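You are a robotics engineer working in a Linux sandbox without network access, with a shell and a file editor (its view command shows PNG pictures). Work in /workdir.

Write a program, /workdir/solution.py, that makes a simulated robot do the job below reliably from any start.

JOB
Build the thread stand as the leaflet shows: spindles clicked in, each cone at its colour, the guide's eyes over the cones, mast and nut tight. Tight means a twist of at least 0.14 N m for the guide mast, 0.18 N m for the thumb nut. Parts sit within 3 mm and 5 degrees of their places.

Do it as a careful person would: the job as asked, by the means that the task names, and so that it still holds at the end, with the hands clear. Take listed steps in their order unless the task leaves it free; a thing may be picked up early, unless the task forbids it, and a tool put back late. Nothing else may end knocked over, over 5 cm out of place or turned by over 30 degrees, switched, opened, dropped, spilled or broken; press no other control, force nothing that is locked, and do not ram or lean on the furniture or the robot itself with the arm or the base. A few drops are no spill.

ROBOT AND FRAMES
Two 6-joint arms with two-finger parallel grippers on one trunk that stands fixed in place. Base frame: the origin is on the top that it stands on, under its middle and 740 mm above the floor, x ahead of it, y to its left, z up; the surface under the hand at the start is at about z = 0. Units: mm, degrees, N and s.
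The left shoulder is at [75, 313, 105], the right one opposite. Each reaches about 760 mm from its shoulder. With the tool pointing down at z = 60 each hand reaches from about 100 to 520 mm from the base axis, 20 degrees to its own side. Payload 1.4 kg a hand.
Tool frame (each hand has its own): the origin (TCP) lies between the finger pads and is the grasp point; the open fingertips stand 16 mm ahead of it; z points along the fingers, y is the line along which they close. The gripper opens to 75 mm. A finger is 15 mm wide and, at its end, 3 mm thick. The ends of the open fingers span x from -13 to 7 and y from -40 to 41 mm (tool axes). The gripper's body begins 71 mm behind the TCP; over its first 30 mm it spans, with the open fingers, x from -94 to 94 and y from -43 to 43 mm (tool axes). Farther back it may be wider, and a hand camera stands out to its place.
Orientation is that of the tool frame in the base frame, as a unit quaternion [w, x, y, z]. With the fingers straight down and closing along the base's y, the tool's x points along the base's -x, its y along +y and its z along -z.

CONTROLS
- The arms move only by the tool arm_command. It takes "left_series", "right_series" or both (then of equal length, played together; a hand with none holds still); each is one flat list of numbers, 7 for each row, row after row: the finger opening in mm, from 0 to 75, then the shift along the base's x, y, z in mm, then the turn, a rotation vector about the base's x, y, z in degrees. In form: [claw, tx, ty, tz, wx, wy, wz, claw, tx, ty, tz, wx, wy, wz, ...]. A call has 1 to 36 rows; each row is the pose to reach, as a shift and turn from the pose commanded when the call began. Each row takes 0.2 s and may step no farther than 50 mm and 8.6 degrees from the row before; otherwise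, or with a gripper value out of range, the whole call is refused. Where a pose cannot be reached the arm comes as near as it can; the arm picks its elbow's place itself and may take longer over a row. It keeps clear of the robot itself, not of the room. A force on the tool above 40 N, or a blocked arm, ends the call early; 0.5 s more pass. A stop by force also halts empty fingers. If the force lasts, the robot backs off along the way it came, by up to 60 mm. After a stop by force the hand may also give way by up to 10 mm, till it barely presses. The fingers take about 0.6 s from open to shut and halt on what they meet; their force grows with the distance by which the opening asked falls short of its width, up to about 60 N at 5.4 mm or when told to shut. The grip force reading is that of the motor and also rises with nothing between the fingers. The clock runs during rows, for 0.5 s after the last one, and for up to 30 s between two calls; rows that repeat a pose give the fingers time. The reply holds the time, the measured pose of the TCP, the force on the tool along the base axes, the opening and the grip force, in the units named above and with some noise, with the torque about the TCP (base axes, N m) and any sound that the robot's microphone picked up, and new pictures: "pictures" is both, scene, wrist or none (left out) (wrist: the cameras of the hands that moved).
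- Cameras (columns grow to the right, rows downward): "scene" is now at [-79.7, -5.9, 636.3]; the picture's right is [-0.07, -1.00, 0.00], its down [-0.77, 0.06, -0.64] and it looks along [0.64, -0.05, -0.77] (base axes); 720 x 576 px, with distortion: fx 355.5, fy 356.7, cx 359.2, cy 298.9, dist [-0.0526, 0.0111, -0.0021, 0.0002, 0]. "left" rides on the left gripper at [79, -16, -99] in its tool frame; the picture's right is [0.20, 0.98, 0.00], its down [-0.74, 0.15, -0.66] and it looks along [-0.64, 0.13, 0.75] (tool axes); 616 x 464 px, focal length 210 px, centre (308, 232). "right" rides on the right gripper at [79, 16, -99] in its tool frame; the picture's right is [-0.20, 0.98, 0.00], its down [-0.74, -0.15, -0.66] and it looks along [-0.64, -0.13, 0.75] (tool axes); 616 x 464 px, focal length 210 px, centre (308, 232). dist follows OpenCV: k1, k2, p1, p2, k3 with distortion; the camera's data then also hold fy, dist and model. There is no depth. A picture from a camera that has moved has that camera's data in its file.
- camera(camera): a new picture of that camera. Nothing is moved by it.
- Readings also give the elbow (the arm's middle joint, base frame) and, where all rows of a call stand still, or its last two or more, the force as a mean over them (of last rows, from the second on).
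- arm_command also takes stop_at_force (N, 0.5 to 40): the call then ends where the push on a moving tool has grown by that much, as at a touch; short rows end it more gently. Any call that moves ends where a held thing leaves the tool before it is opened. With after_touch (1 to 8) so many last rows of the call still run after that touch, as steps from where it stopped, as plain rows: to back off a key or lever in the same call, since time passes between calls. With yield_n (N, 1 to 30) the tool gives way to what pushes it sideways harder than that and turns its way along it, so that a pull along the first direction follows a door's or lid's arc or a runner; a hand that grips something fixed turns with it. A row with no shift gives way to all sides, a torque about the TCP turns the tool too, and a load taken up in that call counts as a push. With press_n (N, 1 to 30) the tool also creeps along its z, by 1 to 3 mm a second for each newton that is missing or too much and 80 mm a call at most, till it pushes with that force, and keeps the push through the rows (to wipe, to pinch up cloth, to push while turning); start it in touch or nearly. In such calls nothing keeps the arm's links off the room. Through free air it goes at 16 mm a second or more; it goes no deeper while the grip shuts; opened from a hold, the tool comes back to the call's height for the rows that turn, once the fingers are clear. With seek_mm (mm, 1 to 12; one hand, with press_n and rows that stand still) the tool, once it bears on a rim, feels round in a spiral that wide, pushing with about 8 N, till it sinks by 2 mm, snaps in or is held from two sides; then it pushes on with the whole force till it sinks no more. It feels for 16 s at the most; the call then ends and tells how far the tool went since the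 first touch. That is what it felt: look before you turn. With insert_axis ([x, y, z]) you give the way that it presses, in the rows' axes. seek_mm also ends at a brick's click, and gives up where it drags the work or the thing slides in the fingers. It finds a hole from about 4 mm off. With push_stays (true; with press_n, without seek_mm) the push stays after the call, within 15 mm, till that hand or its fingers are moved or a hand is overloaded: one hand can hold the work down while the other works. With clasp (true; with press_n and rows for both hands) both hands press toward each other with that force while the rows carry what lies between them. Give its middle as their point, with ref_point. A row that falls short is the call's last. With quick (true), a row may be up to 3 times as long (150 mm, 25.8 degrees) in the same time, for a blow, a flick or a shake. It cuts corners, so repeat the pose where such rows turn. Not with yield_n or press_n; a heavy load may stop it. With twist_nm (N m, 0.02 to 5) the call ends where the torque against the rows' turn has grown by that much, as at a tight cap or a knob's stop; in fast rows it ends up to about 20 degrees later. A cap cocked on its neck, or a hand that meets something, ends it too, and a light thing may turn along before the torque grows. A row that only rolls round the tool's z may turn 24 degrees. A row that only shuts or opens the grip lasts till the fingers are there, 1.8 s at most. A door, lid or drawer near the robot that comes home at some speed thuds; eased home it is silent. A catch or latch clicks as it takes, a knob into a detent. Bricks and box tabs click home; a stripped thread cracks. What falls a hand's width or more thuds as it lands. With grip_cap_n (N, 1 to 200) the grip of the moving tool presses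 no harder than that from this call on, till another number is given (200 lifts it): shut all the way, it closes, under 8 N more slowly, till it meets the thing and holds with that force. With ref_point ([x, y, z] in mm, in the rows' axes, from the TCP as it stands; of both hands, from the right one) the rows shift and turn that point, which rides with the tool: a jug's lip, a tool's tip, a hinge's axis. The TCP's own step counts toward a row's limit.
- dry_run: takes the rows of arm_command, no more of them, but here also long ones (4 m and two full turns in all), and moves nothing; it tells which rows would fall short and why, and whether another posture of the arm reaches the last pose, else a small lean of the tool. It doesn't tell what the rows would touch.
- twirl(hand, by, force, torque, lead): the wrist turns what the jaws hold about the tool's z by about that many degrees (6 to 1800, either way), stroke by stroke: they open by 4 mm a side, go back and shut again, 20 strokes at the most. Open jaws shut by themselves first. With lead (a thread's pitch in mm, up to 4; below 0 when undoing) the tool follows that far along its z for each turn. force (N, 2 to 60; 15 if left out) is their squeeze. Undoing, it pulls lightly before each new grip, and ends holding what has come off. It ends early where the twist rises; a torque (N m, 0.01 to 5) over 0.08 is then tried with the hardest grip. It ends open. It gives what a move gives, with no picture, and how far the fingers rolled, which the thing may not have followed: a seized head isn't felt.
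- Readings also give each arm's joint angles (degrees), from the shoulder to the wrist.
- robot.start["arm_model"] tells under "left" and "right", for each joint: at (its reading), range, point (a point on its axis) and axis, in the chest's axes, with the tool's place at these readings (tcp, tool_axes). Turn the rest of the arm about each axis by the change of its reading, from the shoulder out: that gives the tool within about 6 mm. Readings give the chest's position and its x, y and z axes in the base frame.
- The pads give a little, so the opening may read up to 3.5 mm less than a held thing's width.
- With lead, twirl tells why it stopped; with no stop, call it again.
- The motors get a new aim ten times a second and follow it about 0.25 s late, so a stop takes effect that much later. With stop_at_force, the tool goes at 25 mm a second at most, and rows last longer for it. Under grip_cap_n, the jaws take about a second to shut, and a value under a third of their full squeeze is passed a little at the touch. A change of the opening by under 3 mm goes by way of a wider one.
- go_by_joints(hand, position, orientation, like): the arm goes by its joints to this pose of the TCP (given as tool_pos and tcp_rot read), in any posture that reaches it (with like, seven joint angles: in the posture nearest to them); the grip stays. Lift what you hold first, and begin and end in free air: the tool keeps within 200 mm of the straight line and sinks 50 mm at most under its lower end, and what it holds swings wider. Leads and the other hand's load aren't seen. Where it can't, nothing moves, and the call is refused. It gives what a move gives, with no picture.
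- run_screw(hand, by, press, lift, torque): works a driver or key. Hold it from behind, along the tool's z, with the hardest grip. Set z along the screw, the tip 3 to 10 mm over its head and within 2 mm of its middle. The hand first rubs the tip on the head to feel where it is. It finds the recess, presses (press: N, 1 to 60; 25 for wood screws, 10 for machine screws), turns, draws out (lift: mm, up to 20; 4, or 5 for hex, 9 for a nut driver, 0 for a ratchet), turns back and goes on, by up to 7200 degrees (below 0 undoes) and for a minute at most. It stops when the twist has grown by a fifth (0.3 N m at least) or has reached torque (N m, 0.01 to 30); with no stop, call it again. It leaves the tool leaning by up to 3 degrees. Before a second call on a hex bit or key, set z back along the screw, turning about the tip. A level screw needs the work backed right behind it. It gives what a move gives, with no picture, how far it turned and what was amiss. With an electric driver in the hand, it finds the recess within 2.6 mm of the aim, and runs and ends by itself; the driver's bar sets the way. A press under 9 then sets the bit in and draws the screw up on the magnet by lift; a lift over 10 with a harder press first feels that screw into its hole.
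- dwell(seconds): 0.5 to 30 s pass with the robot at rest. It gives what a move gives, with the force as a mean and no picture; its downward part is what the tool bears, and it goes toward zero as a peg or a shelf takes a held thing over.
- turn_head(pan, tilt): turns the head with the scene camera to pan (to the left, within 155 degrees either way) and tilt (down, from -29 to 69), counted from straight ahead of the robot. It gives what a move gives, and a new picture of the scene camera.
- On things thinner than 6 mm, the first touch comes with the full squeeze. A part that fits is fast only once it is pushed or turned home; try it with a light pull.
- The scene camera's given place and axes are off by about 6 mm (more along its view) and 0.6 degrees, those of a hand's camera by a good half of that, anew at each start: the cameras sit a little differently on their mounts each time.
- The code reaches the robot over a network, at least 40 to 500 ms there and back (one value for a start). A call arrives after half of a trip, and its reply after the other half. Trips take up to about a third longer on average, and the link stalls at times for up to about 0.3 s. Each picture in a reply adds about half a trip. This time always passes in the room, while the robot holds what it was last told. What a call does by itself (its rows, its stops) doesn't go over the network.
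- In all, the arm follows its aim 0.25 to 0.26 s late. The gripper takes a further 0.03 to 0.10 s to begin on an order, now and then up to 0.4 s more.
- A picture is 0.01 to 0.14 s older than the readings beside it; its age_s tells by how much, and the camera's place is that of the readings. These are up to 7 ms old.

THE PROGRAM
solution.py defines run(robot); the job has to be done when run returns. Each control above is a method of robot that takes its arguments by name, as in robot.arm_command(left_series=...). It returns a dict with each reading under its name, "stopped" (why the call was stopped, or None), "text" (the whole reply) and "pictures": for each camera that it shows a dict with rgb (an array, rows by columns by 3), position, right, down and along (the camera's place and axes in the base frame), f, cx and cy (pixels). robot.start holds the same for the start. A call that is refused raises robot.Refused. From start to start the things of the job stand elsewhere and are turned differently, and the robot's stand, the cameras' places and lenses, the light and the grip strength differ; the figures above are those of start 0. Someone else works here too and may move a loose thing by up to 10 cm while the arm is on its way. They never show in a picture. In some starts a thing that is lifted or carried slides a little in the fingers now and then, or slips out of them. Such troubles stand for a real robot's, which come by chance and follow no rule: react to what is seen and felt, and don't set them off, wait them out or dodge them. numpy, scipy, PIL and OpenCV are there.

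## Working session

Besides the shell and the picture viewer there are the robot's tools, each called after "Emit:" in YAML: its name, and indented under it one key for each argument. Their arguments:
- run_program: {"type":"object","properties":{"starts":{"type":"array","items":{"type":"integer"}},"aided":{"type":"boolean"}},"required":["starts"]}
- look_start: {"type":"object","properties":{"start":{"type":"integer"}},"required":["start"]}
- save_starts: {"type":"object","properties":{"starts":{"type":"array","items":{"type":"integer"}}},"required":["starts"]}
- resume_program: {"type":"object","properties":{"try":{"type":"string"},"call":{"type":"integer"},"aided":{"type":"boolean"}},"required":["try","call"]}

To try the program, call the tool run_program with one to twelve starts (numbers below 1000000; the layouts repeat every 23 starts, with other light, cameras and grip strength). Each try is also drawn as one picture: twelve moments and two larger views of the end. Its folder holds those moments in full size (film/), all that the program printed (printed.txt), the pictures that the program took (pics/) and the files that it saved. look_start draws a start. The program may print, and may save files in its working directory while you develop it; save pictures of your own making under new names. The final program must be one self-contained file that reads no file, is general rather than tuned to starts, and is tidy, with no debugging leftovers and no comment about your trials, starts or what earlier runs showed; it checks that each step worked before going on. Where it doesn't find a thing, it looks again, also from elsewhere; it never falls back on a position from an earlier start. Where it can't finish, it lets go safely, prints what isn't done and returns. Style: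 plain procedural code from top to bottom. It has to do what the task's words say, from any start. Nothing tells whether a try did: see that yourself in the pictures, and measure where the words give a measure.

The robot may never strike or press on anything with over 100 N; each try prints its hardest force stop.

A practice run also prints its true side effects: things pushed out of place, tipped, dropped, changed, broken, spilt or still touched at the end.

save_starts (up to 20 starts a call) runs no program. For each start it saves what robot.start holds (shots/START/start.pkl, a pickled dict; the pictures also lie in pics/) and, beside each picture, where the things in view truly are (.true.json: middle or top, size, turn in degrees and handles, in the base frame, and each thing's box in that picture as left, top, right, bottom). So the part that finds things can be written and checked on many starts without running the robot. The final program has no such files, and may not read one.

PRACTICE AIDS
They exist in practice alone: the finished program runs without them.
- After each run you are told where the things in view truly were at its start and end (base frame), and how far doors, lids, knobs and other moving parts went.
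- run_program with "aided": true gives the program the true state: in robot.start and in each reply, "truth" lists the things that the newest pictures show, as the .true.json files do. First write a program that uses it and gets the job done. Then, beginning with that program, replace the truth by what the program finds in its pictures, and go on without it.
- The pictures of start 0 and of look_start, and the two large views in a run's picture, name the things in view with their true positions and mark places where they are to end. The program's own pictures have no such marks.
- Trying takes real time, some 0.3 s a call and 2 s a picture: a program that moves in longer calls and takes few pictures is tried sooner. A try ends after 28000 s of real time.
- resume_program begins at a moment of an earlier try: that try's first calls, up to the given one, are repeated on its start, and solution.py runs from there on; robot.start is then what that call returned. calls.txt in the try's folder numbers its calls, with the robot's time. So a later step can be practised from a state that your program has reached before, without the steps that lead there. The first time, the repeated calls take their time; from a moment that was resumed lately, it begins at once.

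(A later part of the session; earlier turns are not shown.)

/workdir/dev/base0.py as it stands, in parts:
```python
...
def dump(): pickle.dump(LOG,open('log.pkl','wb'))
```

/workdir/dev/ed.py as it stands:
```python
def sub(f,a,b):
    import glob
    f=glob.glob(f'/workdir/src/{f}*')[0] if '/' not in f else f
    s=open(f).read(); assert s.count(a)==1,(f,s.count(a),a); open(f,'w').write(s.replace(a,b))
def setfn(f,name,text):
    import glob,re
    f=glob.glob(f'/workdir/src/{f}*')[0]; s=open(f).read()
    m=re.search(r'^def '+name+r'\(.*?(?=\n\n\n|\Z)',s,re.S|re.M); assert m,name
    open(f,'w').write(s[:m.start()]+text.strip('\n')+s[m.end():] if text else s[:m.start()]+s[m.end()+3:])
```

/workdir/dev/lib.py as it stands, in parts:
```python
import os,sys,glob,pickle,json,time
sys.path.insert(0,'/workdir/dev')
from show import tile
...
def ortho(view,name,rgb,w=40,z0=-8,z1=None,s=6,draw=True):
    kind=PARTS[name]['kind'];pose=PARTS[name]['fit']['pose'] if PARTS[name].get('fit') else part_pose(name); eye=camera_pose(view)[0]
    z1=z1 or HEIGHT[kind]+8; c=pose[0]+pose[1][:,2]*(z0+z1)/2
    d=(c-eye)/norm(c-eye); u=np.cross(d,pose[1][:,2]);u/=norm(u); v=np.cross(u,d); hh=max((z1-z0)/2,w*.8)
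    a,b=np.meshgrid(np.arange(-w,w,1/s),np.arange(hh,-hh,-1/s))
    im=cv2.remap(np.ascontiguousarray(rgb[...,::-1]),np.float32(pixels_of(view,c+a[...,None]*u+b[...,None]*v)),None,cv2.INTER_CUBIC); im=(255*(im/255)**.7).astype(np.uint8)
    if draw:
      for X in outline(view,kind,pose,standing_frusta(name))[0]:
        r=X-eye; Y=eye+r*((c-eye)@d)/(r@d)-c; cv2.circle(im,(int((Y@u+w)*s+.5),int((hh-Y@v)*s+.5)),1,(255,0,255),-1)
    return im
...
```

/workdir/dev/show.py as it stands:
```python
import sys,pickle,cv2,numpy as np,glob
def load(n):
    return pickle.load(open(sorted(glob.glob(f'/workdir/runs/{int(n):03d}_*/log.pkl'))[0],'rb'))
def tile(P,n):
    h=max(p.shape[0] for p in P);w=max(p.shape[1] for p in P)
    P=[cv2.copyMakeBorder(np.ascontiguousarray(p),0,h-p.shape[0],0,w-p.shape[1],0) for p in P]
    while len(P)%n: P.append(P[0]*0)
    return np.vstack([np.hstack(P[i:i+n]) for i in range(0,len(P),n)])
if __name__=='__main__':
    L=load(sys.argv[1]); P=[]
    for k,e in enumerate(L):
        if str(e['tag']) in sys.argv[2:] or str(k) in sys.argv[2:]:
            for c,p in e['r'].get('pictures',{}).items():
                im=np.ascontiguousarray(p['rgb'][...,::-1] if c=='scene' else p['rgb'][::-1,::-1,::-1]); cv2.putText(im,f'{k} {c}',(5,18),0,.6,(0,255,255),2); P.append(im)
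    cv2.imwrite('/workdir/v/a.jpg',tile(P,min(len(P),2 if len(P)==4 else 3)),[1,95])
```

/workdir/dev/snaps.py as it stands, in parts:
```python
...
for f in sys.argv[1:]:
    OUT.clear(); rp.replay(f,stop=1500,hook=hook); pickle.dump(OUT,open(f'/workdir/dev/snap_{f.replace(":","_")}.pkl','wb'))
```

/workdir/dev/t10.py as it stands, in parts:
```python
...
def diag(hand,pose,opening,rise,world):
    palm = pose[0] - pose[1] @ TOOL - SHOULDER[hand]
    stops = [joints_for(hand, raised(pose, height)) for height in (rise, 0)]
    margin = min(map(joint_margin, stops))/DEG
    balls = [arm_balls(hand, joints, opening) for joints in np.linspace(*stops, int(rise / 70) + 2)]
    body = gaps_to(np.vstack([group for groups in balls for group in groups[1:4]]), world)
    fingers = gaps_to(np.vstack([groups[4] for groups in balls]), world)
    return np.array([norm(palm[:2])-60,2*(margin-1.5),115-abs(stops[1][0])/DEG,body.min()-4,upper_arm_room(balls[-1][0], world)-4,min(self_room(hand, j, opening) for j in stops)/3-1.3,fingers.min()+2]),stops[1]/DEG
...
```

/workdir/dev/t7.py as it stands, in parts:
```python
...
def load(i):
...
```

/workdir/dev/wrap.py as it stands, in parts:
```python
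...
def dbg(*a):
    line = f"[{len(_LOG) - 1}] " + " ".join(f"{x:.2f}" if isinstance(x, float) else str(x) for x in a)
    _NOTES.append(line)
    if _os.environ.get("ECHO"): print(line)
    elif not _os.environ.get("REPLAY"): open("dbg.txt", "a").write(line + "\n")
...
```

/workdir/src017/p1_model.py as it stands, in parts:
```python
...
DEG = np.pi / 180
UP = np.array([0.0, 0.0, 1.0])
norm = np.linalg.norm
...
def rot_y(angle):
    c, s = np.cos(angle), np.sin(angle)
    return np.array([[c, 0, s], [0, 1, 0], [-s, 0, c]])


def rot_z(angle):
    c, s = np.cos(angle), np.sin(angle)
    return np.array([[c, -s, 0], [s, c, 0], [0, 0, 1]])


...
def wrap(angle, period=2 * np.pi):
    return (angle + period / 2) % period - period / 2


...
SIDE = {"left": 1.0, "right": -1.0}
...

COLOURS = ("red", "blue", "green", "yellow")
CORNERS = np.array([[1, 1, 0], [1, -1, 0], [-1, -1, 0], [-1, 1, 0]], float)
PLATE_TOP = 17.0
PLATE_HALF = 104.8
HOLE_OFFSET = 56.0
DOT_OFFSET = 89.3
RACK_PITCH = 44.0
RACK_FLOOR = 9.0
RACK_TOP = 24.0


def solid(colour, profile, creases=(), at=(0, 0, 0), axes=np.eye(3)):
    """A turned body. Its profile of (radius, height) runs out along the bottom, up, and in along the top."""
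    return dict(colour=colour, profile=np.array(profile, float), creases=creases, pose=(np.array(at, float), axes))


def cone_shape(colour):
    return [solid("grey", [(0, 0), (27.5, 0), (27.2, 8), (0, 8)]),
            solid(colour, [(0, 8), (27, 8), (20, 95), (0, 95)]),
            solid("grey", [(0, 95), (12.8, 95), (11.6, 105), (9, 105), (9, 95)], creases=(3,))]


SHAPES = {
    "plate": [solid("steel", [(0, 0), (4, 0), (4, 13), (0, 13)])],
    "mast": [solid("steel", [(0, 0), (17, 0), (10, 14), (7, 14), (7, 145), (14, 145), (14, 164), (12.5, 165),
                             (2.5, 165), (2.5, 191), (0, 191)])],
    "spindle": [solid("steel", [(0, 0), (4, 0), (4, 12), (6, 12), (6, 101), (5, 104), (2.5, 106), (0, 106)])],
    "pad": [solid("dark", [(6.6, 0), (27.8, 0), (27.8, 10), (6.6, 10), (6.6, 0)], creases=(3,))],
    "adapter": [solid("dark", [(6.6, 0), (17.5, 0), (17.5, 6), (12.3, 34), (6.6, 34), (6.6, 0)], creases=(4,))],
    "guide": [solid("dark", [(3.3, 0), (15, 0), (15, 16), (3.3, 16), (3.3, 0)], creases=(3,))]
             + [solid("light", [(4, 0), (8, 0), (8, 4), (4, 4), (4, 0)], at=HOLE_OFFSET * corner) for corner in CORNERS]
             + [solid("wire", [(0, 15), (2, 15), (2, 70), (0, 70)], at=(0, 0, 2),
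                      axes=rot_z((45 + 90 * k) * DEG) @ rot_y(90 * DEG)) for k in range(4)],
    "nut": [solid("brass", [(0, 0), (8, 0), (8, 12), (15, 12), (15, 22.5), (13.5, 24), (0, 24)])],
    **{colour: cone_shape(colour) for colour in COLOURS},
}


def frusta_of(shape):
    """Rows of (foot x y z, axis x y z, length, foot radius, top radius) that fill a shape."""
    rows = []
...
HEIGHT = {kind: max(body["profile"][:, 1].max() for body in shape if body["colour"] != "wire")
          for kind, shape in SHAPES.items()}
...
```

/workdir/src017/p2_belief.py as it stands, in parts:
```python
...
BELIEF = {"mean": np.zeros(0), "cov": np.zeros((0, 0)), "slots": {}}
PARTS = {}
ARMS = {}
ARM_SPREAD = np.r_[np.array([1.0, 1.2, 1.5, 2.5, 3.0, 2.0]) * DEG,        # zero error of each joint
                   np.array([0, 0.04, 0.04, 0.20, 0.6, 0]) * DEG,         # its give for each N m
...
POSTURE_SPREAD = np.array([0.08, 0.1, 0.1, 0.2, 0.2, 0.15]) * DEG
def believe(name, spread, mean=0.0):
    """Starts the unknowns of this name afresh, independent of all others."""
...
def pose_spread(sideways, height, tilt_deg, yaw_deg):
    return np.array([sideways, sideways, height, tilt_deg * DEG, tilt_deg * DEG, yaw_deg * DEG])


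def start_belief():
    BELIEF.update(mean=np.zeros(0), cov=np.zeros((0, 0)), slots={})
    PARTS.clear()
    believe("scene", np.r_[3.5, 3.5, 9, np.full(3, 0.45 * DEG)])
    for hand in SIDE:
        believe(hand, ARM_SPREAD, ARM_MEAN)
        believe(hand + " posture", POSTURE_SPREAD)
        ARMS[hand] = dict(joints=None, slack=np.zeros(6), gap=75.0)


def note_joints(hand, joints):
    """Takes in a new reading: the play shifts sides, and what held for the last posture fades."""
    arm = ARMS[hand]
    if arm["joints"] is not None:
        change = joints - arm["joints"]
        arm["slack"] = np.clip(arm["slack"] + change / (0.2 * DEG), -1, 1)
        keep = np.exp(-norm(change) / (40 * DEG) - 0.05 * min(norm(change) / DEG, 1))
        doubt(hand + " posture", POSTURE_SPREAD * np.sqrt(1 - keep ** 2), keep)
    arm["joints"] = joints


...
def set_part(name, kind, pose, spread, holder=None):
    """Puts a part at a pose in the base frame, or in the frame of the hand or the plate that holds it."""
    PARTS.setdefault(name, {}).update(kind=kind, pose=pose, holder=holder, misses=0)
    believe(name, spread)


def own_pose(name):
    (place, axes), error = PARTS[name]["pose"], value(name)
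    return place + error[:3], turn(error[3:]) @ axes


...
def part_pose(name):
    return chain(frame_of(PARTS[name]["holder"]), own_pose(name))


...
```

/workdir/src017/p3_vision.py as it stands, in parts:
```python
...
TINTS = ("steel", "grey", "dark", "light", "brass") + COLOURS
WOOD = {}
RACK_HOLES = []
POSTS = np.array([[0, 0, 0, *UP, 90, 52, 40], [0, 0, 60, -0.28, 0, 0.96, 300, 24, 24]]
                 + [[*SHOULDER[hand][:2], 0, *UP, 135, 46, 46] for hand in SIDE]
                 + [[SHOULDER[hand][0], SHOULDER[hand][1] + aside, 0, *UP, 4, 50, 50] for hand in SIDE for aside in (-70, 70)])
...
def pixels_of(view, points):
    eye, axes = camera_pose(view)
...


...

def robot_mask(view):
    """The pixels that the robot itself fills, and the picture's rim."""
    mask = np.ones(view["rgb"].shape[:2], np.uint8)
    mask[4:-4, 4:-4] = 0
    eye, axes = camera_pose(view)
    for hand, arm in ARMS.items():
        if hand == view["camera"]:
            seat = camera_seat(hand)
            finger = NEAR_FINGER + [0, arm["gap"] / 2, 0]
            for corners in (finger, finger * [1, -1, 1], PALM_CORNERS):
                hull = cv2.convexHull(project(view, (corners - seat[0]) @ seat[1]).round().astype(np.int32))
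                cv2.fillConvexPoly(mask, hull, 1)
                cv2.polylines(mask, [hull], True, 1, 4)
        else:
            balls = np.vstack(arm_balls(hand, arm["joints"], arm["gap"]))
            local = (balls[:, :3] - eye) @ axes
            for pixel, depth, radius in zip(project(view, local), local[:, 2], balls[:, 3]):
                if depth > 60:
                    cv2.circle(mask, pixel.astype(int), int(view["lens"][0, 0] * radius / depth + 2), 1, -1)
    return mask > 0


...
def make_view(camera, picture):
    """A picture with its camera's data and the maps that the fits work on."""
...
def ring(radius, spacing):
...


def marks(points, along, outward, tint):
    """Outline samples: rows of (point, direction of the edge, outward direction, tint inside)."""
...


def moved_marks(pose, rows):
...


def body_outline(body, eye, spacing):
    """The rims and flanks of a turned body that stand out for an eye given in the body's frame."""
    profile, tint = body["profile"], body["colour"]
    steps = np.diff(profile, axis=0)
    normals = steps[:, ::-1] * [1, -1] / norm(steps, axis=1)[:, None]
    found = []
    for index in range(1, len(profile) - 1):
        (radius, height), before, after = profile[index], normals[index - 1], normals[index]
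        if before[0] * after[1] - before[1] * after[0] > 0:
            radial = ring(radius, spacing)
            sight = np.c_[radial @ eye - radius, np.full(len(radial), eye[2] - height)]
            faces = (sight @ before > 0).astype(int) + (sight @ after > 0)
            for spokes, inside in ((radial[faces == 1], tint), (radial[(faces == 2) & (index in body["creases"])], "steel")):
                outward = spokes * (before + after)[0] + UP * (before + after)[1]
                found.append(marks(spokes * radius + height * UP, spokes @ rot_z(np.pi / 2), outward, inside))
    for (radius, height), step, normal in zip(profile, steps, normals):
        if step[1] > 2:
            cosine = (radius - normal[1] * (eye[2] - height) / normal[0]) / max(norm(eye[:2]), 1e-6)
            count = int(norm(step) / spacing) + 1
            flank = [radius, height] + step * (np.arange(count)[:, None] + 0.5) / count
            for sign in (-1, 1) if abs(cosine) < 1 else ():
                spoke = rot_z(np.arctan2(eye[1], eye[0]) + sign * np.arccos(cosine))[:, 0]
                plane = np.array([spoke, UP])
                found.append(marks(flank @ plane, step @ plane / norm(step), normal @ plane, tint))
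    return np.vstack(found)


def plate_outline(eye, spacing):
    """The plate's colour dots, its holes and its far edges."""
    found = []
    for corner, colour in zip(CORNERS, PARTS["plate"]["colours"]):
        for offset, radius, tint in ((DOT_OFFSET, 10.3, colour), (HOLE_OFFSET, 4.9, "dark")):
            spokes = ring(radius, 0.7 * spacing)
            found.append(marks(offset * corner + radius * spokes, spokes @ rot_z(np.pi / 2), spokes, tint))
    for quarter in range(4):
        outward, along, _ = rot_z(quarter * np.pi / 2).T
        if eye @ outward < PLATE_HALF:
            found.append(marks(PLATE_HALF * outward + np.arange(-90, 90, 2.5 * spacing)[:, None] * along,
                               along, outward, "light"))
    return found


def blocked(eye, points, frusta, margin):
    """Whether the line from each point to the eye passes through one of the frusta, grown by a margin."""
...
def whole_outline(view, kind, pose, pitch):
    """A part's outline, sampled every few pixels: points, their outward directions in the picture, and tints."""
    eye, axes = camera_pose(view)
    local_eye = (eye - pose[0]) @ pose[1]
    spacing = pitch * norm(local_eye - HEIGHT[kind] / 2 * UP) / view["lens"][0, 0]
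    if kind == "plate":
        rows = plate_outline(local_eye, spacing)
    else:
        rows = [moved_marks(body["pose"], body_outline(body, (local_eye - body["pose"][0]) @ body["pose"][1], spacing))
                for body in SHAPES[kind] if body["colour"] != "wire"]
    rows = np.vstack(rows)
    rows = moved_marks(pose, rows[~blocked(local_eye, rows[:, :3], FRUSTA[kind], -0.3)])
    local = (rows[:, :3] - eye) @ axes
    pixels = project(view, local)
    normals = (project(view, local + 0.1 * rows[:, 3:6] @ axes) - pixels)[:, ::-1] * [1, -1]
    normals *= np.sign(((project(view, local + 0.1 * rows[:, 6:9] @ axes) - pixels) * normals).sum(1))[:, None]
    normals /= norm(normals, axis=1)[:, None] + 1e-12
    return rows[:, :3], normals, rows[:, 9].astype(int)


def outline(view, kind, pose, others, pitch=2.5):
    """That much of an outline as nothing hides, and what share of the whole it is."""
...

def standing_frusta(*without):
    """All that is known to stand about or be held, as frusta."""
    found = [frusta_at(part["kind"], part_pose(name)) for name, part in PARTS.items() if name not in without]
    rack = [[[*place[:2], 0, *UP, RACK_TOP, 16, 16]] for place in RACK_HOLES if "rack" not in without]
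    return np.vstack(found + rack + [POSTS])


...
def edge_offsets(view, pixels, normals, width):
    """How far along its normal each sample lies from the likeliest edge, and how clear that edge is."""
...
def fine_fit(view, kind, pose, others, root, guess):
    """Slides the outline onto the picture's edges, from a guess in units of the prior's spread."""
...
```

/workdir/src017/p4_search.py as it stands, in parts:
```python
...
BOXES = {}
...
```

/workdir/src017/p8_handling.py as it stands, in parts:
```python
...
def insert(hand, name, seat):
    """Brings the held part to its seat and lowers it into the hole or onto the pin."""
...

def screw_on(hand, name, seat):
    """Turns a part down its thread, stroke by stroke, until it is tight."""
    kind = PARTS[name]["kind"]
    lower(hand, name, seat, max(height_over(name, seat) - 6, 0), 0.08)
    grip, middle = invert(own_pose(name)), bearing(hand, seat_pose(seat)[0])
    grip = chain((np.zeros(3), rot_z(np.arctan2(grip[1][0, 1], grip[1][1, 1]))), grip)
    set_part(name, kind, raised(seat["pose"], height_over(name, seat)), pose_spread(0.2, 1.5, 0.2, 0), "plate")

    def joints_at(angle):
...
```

```bash
cd /workdir/dev; cat > /tmp/e1.py <<'E'
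import sys; sys.path.insert(0,'/workdir/dev')
from ed import *
s=open('/workdir/src/p1_model.py').read()
s=s[:s.index('COLOURS = ("red"')]+'''COLOURS = ("red", "blue", "green", "yellow")
CORNERS = np.array([[1, 1, 0], [1, -1, 0], [-1, -1, 0], [-1, 1, 0]], float)
PLATE_TOP = 17.0
PLATE_HALF = 104.8
HOLES = 56.0 * CORNERS
DOTS = 89.3 * CORNERS
RACK_TOP = 20.0
RACK_HALF = np.array([88.0, 22.0, RACK_TOP / 2])
RACK_HOLES = {f"spindle {k}": np.array([44.0 * k - 66, 0, 0]) for k in range(4)}
PIN = 11.0
PART_KINDS = {**{colour: colour for colour in COLOURS}, "guide": "guide",
              **{f"{kind} {k}": kind for kind in ("pad", "adapter") for k in range(4)},
              "nut": "nut", "mast": "mast", "rack": "rack", **{name: "spindle" for name in RACK_HOLES}}


def solid(colour, profile, rounding=0.0, creases=(), at=(0, 0, 0), axes=np.eye(3)):
    """A turned body. Its profile of (radius, height) runs out along the bottom, up, and in along the top.

    A body without a colour takes up room, but is not looked for in the pictures.
    """
    return dict(colour=colour, profile=np.array(profile, float), rounding=rounding, creases=creases,
                pose=(np.array(at, float), axes))


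def drum(radius, bottom, top):
    return [(0, bottom), (radius, bottom), (radius, top), (0, top)]


def washer(inner, outer, top):
    return [(inner, 0), (outer, 0), (outer, top), (inner, top), (inner, 0)]


def cone_shape(colour):
    return [solid("grey", [(0, 0), (27.6, 0), (27.2, 8), (0, 8)], 0.8),
            solid(colour, [(0, 8), (27.2, 8), (20.3, 95), (0, 95)], 1),
            solid("grey", [(0, 95), (13, 95), (11.9, 105), (9, 105), (9, 95)], 0.6, creases=(3,))]


SHAPES = {
    "plate": [solid(None, drum(4, 0, 13))] + [solid(None, drum(11, -PLATE_TOP, -2), at=at) for at in [*HOLES, *DOTS]],
    "rack": [solid(None, drum(18, -RACK_TOP, -2), at=at) for at in RACK_HOLES.values()],
    "mast": [solid("steel", [(0, 0), (17, 0), (10, 14), (7, 14), (7, 145), (14, 145), (14, 165), (2.5, 165),
                             (2.5, 191), (0, 191)], 0.8)],
    "spindle": [solid("steel", [(0, 0), (3, 0), (4.8, 2.5), (4.8, PIN), (6, PIN), (6, 103.5), (4, 106), (0, 106)], 0.5)],
    "pad": [solid("dark", washer(6.6, 28, 10), 0.8, creases=(3,))],
    "adapter": [solid("dark", [(6.6, 0), (17.5, 0), (17.5, 6), (13, 34), (6.6, 34), (6.6, 0)], 1, creases=(4,))],
    "guide": [solid("dark", washer(3.3, 15.8, 16), 1, creases=(3,))]
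             + [solid("light", washer(3.4, 8, 4), 1, at=at) for at in HOLES]
             + [solid(None, drum(2, 15, 70), at=2 * UP, axes=rot_z(angle * DEG) @ rot_y(90 * DEG))
                for angle in (45, 135, 225, 315)],
    "nut": [solid("brass", [(0, 0), (8.8, 0), (8.8, 12), (15, 12), (15, 24), (0, 24)], 1.5)],
    **{colour: cone_shape(colour) for colour in COLOURS},
}
RESTING_LEANS_DEG = {"rack": [0], "mast": [0, 91], "spindle": [90], "pad": [0], "adapter": [0, 99, 180], "guide": [0, 180],
                     "nut": [0, 62, 90, 180], **{colour: [0, 94.5] for colour in COLOURS}}


def frusta_of(shape):
    """Rows of (foot x y z, axis x y z, length, foot radius, top radius) that fill a shape."""
    rows = []
    for body in shape:
        place, axes = body["pose"]
        for (r0, z0), (r1, z1) in zip(body["profile"], body["profile"][1:]):
            if z1 > z0:
                rows.append([*(place + z0 * axes[:, 2]), *axes[:, 2], z1 - z0, r0, r1])
    return np.array(rows)


FRUSTA = {kind: frusta_of(shape) for kind, shape in SHAPES.items()}
MIDDLE = {kind: (rows[:, 2] + rows[:, 5] * rows[:, 6]).max() / 2 * UP for kind, rows in FRUSTA.items()}


def frusta_at(kind, pose):
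    rows = FRUSTA[kind]
    return np.c_[rows[:, :3] @ pose[1].T + pose[0], rows[:, 3:6] @ pose[1].T, rows[:, 6:]]


def middle_of(kind, pose):
    return pose[0] + pose[1] @ MIDDLE[kind]


def standing_on(kind, spot, axes):
    """The pose of a part so turned that has its middle over a spot and its lowest point at the spot's height."""
    rows = frusta_at(kind, (np.zeros(3), axes))
    slant = norm(rows[:, 3:5], axis=1)
    lowest = (rows[:, 2] + np.minimum(-rows[:, 7] * slant, rows[:, 5] * rows[:, 6] - rows[:, 8] * slant)).min()
    return spot - np.r_[(axes @ MIDDLE[kind])[:2], lowest], axes


'''
open('/workdir/src/p1_model.py','w').write(s)

setfn('p3','body_outline','''
def body_outline(body, eye, spacing):
    """The rims and flanks of a turned body that stand out for an eye given in the body's frame."""
    profile, tint, rounding = body["profile"], body["colour"], body["rounding"]
    steps = np.diff(profile, axis=0)
    normals = steps[:, ::-1] * [1, -1] / norm(steps, axis=1)[:, None]
    found = []
    for index in range(1, len(profile) - 1):
        before, after = normals[index - 1], normals[index]
        if before[0] * after[1] - before[1] * after[0] > 0:
            corner = profile[index] - rounding * (before + after) / (1 + before @ after)
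            spokes = ring(corner[0], spacing)
            sight = np.c_[spokes @ eye, np.full(len(spokes), eye[2])] - corner
            faces = (sight @ before > 0).astype(int) + (sight @ after > 0)
            across = sight[:, ::-1] * [1, -1]
            outward = np.where(faces[:, None] == 1, across * (across @ (before + after))[:, None], before + after)
            outward = (spokes * outward[:, :1] + UP * outward[:, 1:]) / norm(outward, axis=1)[:, None]
            rows = marks(spokes * corner[0] + UP * corner[1] + rounding * outward, spokes @ rot_z(np.pi / 2), outward, tint)
            rows[faces == 2, 9] = TINTS.index("steel")
            found.append(rows[(faces == 1) | ((faces == 2) & (index in body["creases"]))])
    for (radius, height), step, normal in zip(profile, steps, normals):
        if step[1] > 2:
            cosine = (radius - normal[1] * (eye[2] - height) / normal[0]) / max(norm(eye[:2]), 1e-6)
            count = int(norm(step) / spacing) + 1
            flank = [radius, height] + step * (np.arange(count)[:, None] + 0.5) / count
            for sign in (-1, 1) if abs(cosine) < 1 else ():
                spoke = rot_z(np.arctan2(eye[1], eye[0]) + sign * np.arccos(cosine))[:, 0]
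                plane = np.array([spoke, UP])
                found.append(marks(flank @ plane, step @ plane / norm(step), normal @ plane, tint))
    return np.vstack(found)
''')
setfn('p3','plate_outline','''
def disc_outline(centre, radius, spacing, tint):
    spokes = ring(radius, 0.7 * spacing)
    return marks(centre + radius * spokes, spokes @ rot_z(np.pi / 2), spokes, tint)


def far_edges(half, eye, spacing, tint):
    """Those edges of a block's top face behind which the eye sees the table."""
    found = []
    for quarter in range(4):
        (outward, along, _), reach, length = rot_z(quarter * np.pi / 2).T, half[quarter % 2], half[1 - quarter % 2]
        if eye @ outward < reach:
            stations = np.arange(-0.86 * length, 0.86 * length, 2.5 * spacing)[:, None]
            found.append(marks(reach * outward + stations * along, along, outward, tint))
    return found


def shape_outline(kind, eye, spacing):
    """The outline of a part in its own frame; the rack's takes in the spindles that stand in it."""
    if kind == "plate":
        found = far_edges([PLATE_HALF] * 2, eye, spacing, "light")
        for hole, dot, colour in zip(HOLES, DOTS, PARTS["plate"]["colours"]):
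            found += [disc_outline(hole, 4.9, spacing, "dark"), disc_outline(dot, 10.3, spacing, colour)]
    elif kind == "rack":
        found = far_edges(RACK_HALF, eye, spacing, "steel")
        for name, hole in RACK_HOLES.items():
            foot = hole - PIN * UP
            found.append(moved_marks((foot, np.eye(3)), shape_outline("spindle", eye - foot, 1.5 * spacing))
                         if name in racked() else disc_outline(hole, 5.2, spacing, "steel"))
    else:
        found = [moved_marks(body["pose"], body_outline(body, (eye - body["pose"][0]) @ body["pose"][1], spacing))
                 for body in SHAPES[kind] if body["colour"]]
    rows = np.vstack(found)
    return rows[~blocked(eye, rows[:, :3], FRUSTA[kind], -0.6)]
''')
sub('p3','''    spacing = pitch * norm(local_eye - HEIGHT[kind] / 2 * UP) / view["lens"][0, 0]
    if kind == "plate":
        rows = plate_outline(local_eye, spacing)
    else:
        rows = [moved_marks(body["pose"], body_outline(body, (local_eye - body["pose"][0]) @ body["pose"][1], spacing))
                for body in SHAPES[kind] if body["colour"] != "wire"]
    rows = np.vstack(rows)
    rows = moved_marks(pose, rows[~blocked(local_eye, rows[:, :3], FRUSTA[kind], -0.3)])
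''','''    rows = moved_marks(pose, shape_outline(kind, local_eye, pitch * norm(local_eye - MIDDLE[kind]) / view["lens"][0, 0]))
''')
sub('p3','RACK_HOLES = []\n','')
setfn('p3','standing_frusta','''
def standing_frusta(*without):
    """All that is known to stand about or be held, as frusta."""
    return np.vstack([frusta_at(part["kind"], part_pose(name)) for name, part in PARTS.items() if name not in without]
                     + [POSTS])
''')
sub('p2','PARTS = {}\n','PARTS = {}\nLOST = {}\n')
sub('p2','    PARTS.clear()\n','    PARTS.clear()\n    LOST.clear()\n')
setfn('p2','doubt','''
def doubt(name, modes, keep=1.0):
    """Widens the belief in some unknowns; each column of modes is one way in which they may have changed."""
    slot = BELIEF["slots"][name]
    BELIEF["mean"][slot] *= keep
    BELIEF["cov"][slot] *= keep
    BELIEF["cov"][:, slot] *= keep
    BELIEF["cov"][np.ix_(slot, slot)] += modes @ modes.T
''')
sub('p2','POSTURE_SPREAD * np.sqrt(1 - keep ** 2), keep','np.diag(POSTURE_SPREAD) * np.sqrt(1 - keep ** 2), keep')
sub('p2','''def start_belief():''','''def about(pivot, spread):
    """The modes of a pose that may shift, and turn about a pivot that is given from its origin."""
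    modes = np.eye(6)
    modes[:3, 3:] = np.cross(pivot, np.eye(3)).T
    return modes * spread


def start_belief():''')
sub('p2','''def own_pose(name):''','''def forget(name):
    """The part is no longer where it was; only that place is kept, to search around it."""
    LOST[name] = middle_of(PARTS[name]["kind"], part_pose(name)) * [1, 1, 0]
    del PARTS[name]


def racked():
    """The spindles that have not left the rack."""
    return [name for name in RACK_HOLES if (PARTS[name]["holder"] == "rack" if name in PARTS else name not in LOST)]


def own_pose(name):''')
sub('p2','of the hand or the plate that holds it','of the hand, plate or rack that holds it')
E
python3 /tmp/e1.py
cat > sn.py <<'E'
"""helpers on snapshots (needs lib.py executed)"""
def snaps(*fs):
    for f in fs:
        for s in pickle.load(open(f'/workdir/dev/snap_{f.replace(":","_")}.pkl','rb')): s['run']=f; yield s
def setup(s):
    start_belief(); BOXES.clear(); BOXES.update({k:v for k,v in s['boxes'].items() if k!='rack'})
    for n,(k,h,p) in s['parts'].items(): set_part(n,k,p,pose_spread(1,1,1,1))
    PARTS['plate']['colours']=s['colours']
    g=globals(); rm=g['robot_mask']; rgb=cv2.imread(s['file'])[...,::-1]
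    g['robot_mask']=lambda v: np.unpackbits(s['hidden'])[:rgb.shape[0]*rgb.shape[1]].reshape(rgb.shape[:2])>0
    WOOD['scene']=s['wood'][s['camera']]; R=s['pose'][1]; K=s['lens']
    v=make_view('scene',dict(right=R[:,0],down=R[:,1],along=R[:,2],position=s['pose'][0],dist=s['dist'],rgb=rgb,f=K[0,0],fy=K[1,1],cx=K[0,2]+.5,cy=K[1,2]+.5))
    g['robot_mask']=rm; believe('scene',np.r_[.3,.3,.3,.001,.001,.001]); v['raw']=rgb
    return v
E
cat > resid.py <<'E'
exec(open('lib.py').read()); exec(open('sn.py').read())
OUT=[]
for s in snaps(*sys.argv[2:]):
    if s['camera']=='scene' or ('screw_on' in s['who'] and s['i']%3) or ('insert' in s['who'] and s['i']%2): continue
    v=setup(s); eye=s['pose'][0]
    for n,seen in s['seen'].items():
        k,h,pose=s['parts'][n]
        if not seen or n=='plate' or norm(pose[0]-eye)>260+100*(k=='mast'): continue
        root=about(pose[1]@MIDDLE[k],pose_spread(3,3,.7,1)); others=standing_frusta(n)
        fit=fine_fit(v,k,pose,others,root,np.zeros(6))
        if not fit: continue
        p0=pose; pose=fit['pose']; X,N,T,_=outline(v,k,pose,others)
        px=pixels_of(v,X); off,cl=edge_offsets(v,px,N,1.5)
        sc=norm([((pixels_of(v,X+1e-3*u)-px)*N).sum(1)/1e-3 for u in np.eye(3)],axis=0)
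        loc=(X-pose[0])@pose[1]; e=(eye-pose[0])@pose[1]; az=wrap(np.arctan2(loc[:,1],loc[:,0])-np.arctan2(e[1],e[0])); r=np.hypot(loc[:,0],loc[:,1])
        if k=='guide': r=np.where(r>30,100+np.hypot(*(abs(loc[:,:2])-56).T),r)
        ray=middle_of(k,p0)-eye
        OUT.append((k,h,(middle_of(k,pose)-middle_of(k,p0))@ray/norm(ray),np.c_[r,loc[:,2],az,off/sc,cl,off],fit['snug']))
pickle.dump(OUT,open(f'/tmp/res_{sys.argv[1]}.pkl','wb'))
E
cat > resid2.py <<'E'
exec(open('lib.py').read())
O=sum((pickle.load(open(f,'rb')) for f in glob.glob('/tmp/res_[ab].pkl')),[])
for kind in ('red','pad','adapter','guide','nut','spindle','mast'):
  for where in ('fixed','hand'):
    A=[o for o in O if (o[0]==kind or kind=='red' and o[0] in COLOURS) and ('hand' if o[1] in SIDE else 'fixed')==where]
    if not A: continue
    R=np.vstack([a[3] for a in A]); R=R[R[:,4]>.3]; out=[]; used=np.zeros(len(R),bool)
    for b in SHAPES[kind][:2 if kind=='guide' else 3]:
      for key in b['profile'][1:-1]+[100*bool(b['pose'][0].any()),0]:
        m=(abs(R[:,:2]-key)<b['rounding']+.15).all(1)&~used; used|=m
        if m.sum()>20: out.append(f"r{key[0]:g}z{key[1]:g}["+" ".join(f"{t}{np.median(R[m&q,3]):+.2f}" for t,q in (('n',abs(R[:,2])<.9),('s',(abs(R[:,2])>=.9)&(abs(R[:,2])<2.2)),('f',abs(R[:,2])>=2.2)) if (m&q).sum()>10)+"]")
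    F=R[~used&(R[:,0]<90)]; ed=np.linspace(F[:,1].min(),F[:,1].max()+.01,11 if kind in('mast','spindle') else 7) if len(F) else []
    d=[a[2] for a in A if a[1] in (None,'left','right')]
    print(kind,where,len(A),f"snug {np.mean([a[4] for a in A]):.2f} depth {np.median(d):+.1f}±{np.std(d):.1f}",*out,'flank',*[f"{(a+b)/2:.0f}:{np.median(F[(F[:,1]>=a)&(F[:,1]<b),3]):+.2f}" for a,b in zip(ed,ed[1:]) if ((F[:,1]>=a)&(F[:,1]<b)).sum()>10])
E
cat > resid.sh <<'E'
export OMP_NUM_THREADS=1 OPENBLAS_NUM_THREADS=1
python3 resid.py a 17:49 17:52 17:54 & python3 resid.py b 17:63 17:59 17:65; wait; python3 resid2.py
E
time bash resid.sh
```

```text
red fixed 31 snug 0.88 depth -0.3±0.5 r27.6z0[n+0.01 s+0.04] r27.2z8[n-0.11 s-0.10] r27.2z8[s-0.25] r20.3z95[n+0.02 s-0.06 f-0.06] r13z95[n-0.05 s+0.11] r11.9z105[n-0.00 s-0.09 f-0.00] r9z105[n+0.20 s+0.11 f-0.07] flank 10:-0.03 27:-0.03 44:-0.01 61:+0.02 78:+0.05 96:+0.06
red hand 25 snug 0.82 depth -0.4±0.1 r27.6z0[n+0.01 s-0.02] r27.2z8[n-0.22 s-0.26] r27.2z8[s-0.41] r20.3z95[n+0.04 s-0.09 f-0.05] r13z95[n-0.20 s-0.03] r11.9z105[n-0.02 s-0.18 f+0.00] r9z105[n+0.39 s-0.03 f+0.25] flank 11:-0.02 28:-0.03 45:+0.00 62:+0.05 96:-0.07
pad fixed 130 snug 0.96 depth -0.1±0.6 r28z0[n+0.02 s-0.01] r28z10[n+0.03 s+0.00 f+0.04] r6.6z10[n+0.44 s+0.34 f+0.12] flank 2:+0.02 3:+0.05 4:+0.05 6:+0.07 7:+0.04 8:+0.01
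pad hand 41 snug 0.93 depth -0.1±0.4 r28z0[n+0.07 s+0.01] r28z10[n+0.09 s+0.02 f+0.04] r6.6z10[n+0.35 s+0.29 f+0.12] flank 3:+0.07 4:+0.04 5:+0.00
adapter fixed 87 snug 0.83 depth +0.1±1.1 r17.5z0[n+0.03 s-0.05] r17.5z6[s-0.09] r13z34[s-0.12 f+0.02] r6.6z34[n+0.65 s+0.32 f+0.06] flank 4:-0.25 10:+0.31 15:+0.31 20:+0.23 25:+0.07 30:-0.05
adapter hand 40 snug 0.83 depth -0.4±0.4 r17.5z0[n+0.02 s+0.01] r13z34[s-0.07 f+0.02] r6.6z34[n+0.33 s+0.10 f+0.24] flank 5:-0.09 19:+0.29 24:+0.19 29:-0.01
guide fixed 30 snug 0.66 depth -0.1±0.8 r15.8z0[n+0.51 s+0.04] r15.8z16[s-0.16 f-0.10] r3.3z16[n+0.19 s+0.26 f+0.07] r108z0[n-0.03 s-0.15 f-0.50] r108z4[n+0.03 s+0.02 f-0.13] r103.4z4[n+0.15 s+0.26 f+0.05] flank 3:-0.02 5:-0.07 7:-0.06 9:-0.06 11:-0.04 13:-0.00
guide hand 7 snug 0.60 depth -0.2±0.1 r15.8z0[n+0.37 s+0.10] r15.8z16[s+0.02 f+0.13] r3.3z16[n+0.07 s+0.15 f+0.21] r108z0[n+0.35 s-0.00 f-1.23] r108z4[n+0.01 s+0.03 f-0.17] r103.4z4[n+0.06 s+0.85 f+1.14] flank
nut fixed 16 snug 0.76 depth +0.7±1.2 r8.8z0[n-0.15 s-0.12] r15z12[n-0.03 s-0.02] r15z24[s-0.11 f-0.04] flank 4:+0.02 7:-0.03 14:+0.15 17:+0.13 20:+0.11
nut hand 5 snug 0.89 depth -0.3±0.4 r8.8z0[n-0.08 s+0.02] r15z12[n+0.20] r15z24[s+0.09 f+0.02] flank
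spindle fixed 175 snug 0.80 depth +0.2±1.0 r4.8z2.5[n-0.35 s-0.25] r6z11[n-0.01 s-0.05] r6z103.5[s-0.23 f-0.06] r4z106[n+0.12 s-0.03 f+0.02] flank 8:-0.08 18:-0.07 29:-0.09 39:-0.08 49:-0.06 59:-0.04 69:-0.02 79:-0.03 90:-0.04 100:-0.06
spindle hand 52 snug 0.82 depth +0.1±0.8 r3z0[n-0.04 s+0.12] r4.8z2.5[n+0.02 s+0.17] r6z11[n-0.03 s-0.13] r4z106[n-0.01 f-0.01] flank 7:+0.13 15:-0.08 23:-0.07 31:-0.09 39:-0.11 48:-0.10 56:-0.05 64:-0.07 72:-0.09
mast fixed 129 snug 0.84 depth -0.5±0.7 r17z0[n+0.07 s+0.39 f-0.15] r10z14[s+0.11 f+0.33] r7z14[s-0.09] r7z145[s-0.27] r14z145[n+0.08 s+0.02 f+0.20] r14z165[n+0.08 s-0.27 f+0.03] r2.5z165[s-0.02] r2.5z191[n-0.02 s-0.25 f-0.01] flank 10:+0.01 29:-0.02 48:-0.06 67:-0.08 86:-0.06 105:-0.05 124:-0.09 143:+0.00 162:+0.08 181:-0.05
mast hand 11 snug 0.86 depth -0.2±0.5 r17z0[s+0.18] r10z14[s+0.08 f+0.34] r14z145[n+0.20 s+0.39] r14z165[n+0.11 s-0.09 f+0.08] r2.5z191[n+0.10 s-0.09] flank 10:-0.06 29:-0.03 48:-0.04 67:-0.06 86:-0.03 104:-0.01 123:-0.04 142:-0.09 161:-0.04 179:-0.06
real	0m15.632s
user	0m29.939s
sys	0m0.606s
```

```bash
cd /workdir/dev; cat > ins.py <<'E'
"""insertion attempts: aim (xy before lowering) and outcome"""
import sys,re,glob,numpy as np
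for d in sorted(glob.glob(f'/workdir/runs/{int(sys.argv[1]):03d}_*')):
    if len(sys.argv)>3 and d.split('start')[-1] not in sys.argv[3:]: continue
    cur=None
    def flush():
        if cur and len(cur[1])>=int(sys.argv[2]): print(d.split('start')[-1],cur[0],*cur[1])
    last=''
    for l in open(d+'/dbg.txt'):
        nums=lambda s:[float(x) for x in re.findall(r'-?\d+\.\d*',s)]
        if 'PLAN' in l: flush(); w=l.split(); n=nums(l); cur=(f"{w[0]}{w[2][:3]} {'L' if 'left' in l else 'R'}{n[1]:.0f} ({n[-3]:.0f},{n[-2]:.0f})",[])
        if ' lowered ' in l and cur and l.count('[')==3:
            n=nums(l); s=f"({n[0]:.1f},{n[1]:.1f},{n[2]:.0f})"
            if 'lowered' in last or 'held' in last and False: cur[1][-1]+=f">{n[2]:.0f}"
            else: cur[1].append(s)
        last=l
    flush()
E
python3 ins.py 17 3 | cut -c1-220 | head -60
```

```text
47 [51]mas R40 (0,0) (-0.0,0.3,-2)>-2 (2.2,1.4,-3)>-3 (2.0,1.6,-3)>-9
49 [462]spi L20 (56,-56) (-1.8,-0.1,-3)>-3 (-0.7,0.1,-3) (0.3,1.5,-13)
49 [634]pad L40 (-56,-56) (0.9,-0.6,-1)>-1 (1.5,0.1,-1)>-1 (0.7,-2.4,-1)>-1 (2.0,-1.1,-0)>-1 (-0.4,-0.8,-0)>-1 (2.0,-2.6,-0)>-0 (1.0,1.8,-6)
49 [694]ada L40 (56,56) (0.1,-0.6,-1)>-1 (1.2,-1.8,-0)>-1 (0.3,-2.2,-7)
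49 [779]ada L40 (-56,-56) (1.7,-0.5,-0)>-0 (1.4,0.1,-0)>-0 (1.4,-1.0,0)>-0 (1.8,0.6,0)>-12
52 [428]ada L40 (-56,-56) (0.5,-0.3,0)>0 (0.2,-0.8,0)>0 (1.2,-1.0,0)>-12
54 [586]spi L50 (56,56) (13.2,-22.6,15)>15 (14.1,-11.8,10)>8 (9.7,-12.6,4)>-1
59 [715]pad L0 (-56,56) (-0.8,-1.1,-1)>-2 (-1.1,-1.6,-1)>-2 (-2.4,-1.2,-1)>-2 (-0.1,1.7,-6)
59 [824]ada L0 (-56,56) (-1.0,-0.6,-1)>-2 (-0.4,-1.0,-1)>-2 (-1.0,-0.8,-2)>-2 (-1.2,0.1,-1)>-2 (-1.3,-0.6,-2)>-2 (0.5,1.0,-6)
65 [602]ada L10 (56,56) (-0.3,0.3,-1)>-1 (-1.2,0.5,-1)>-1 (-0.8,-0.5,-1)>-1 (-0.5,-0.1,-1)>-7
65 [648]ada L40 (-56,56) (-0.9,-1.1,-1)>-2 (-0.8,-0.7,-1)>-2 (-0.6,-1.3,-1)>-13
65 [854]gui L30 (0,0) (-0.3,0.2,-1)>-1 (0.0,0.8,-0)>-1 (0.2,-0.8,-0)>-4
68 [1422]spi L20 (56,-56) (-1.9,0.5,-1)>-2 (-1.6,0.6,-1) (2.7,-1.1,-11)
```

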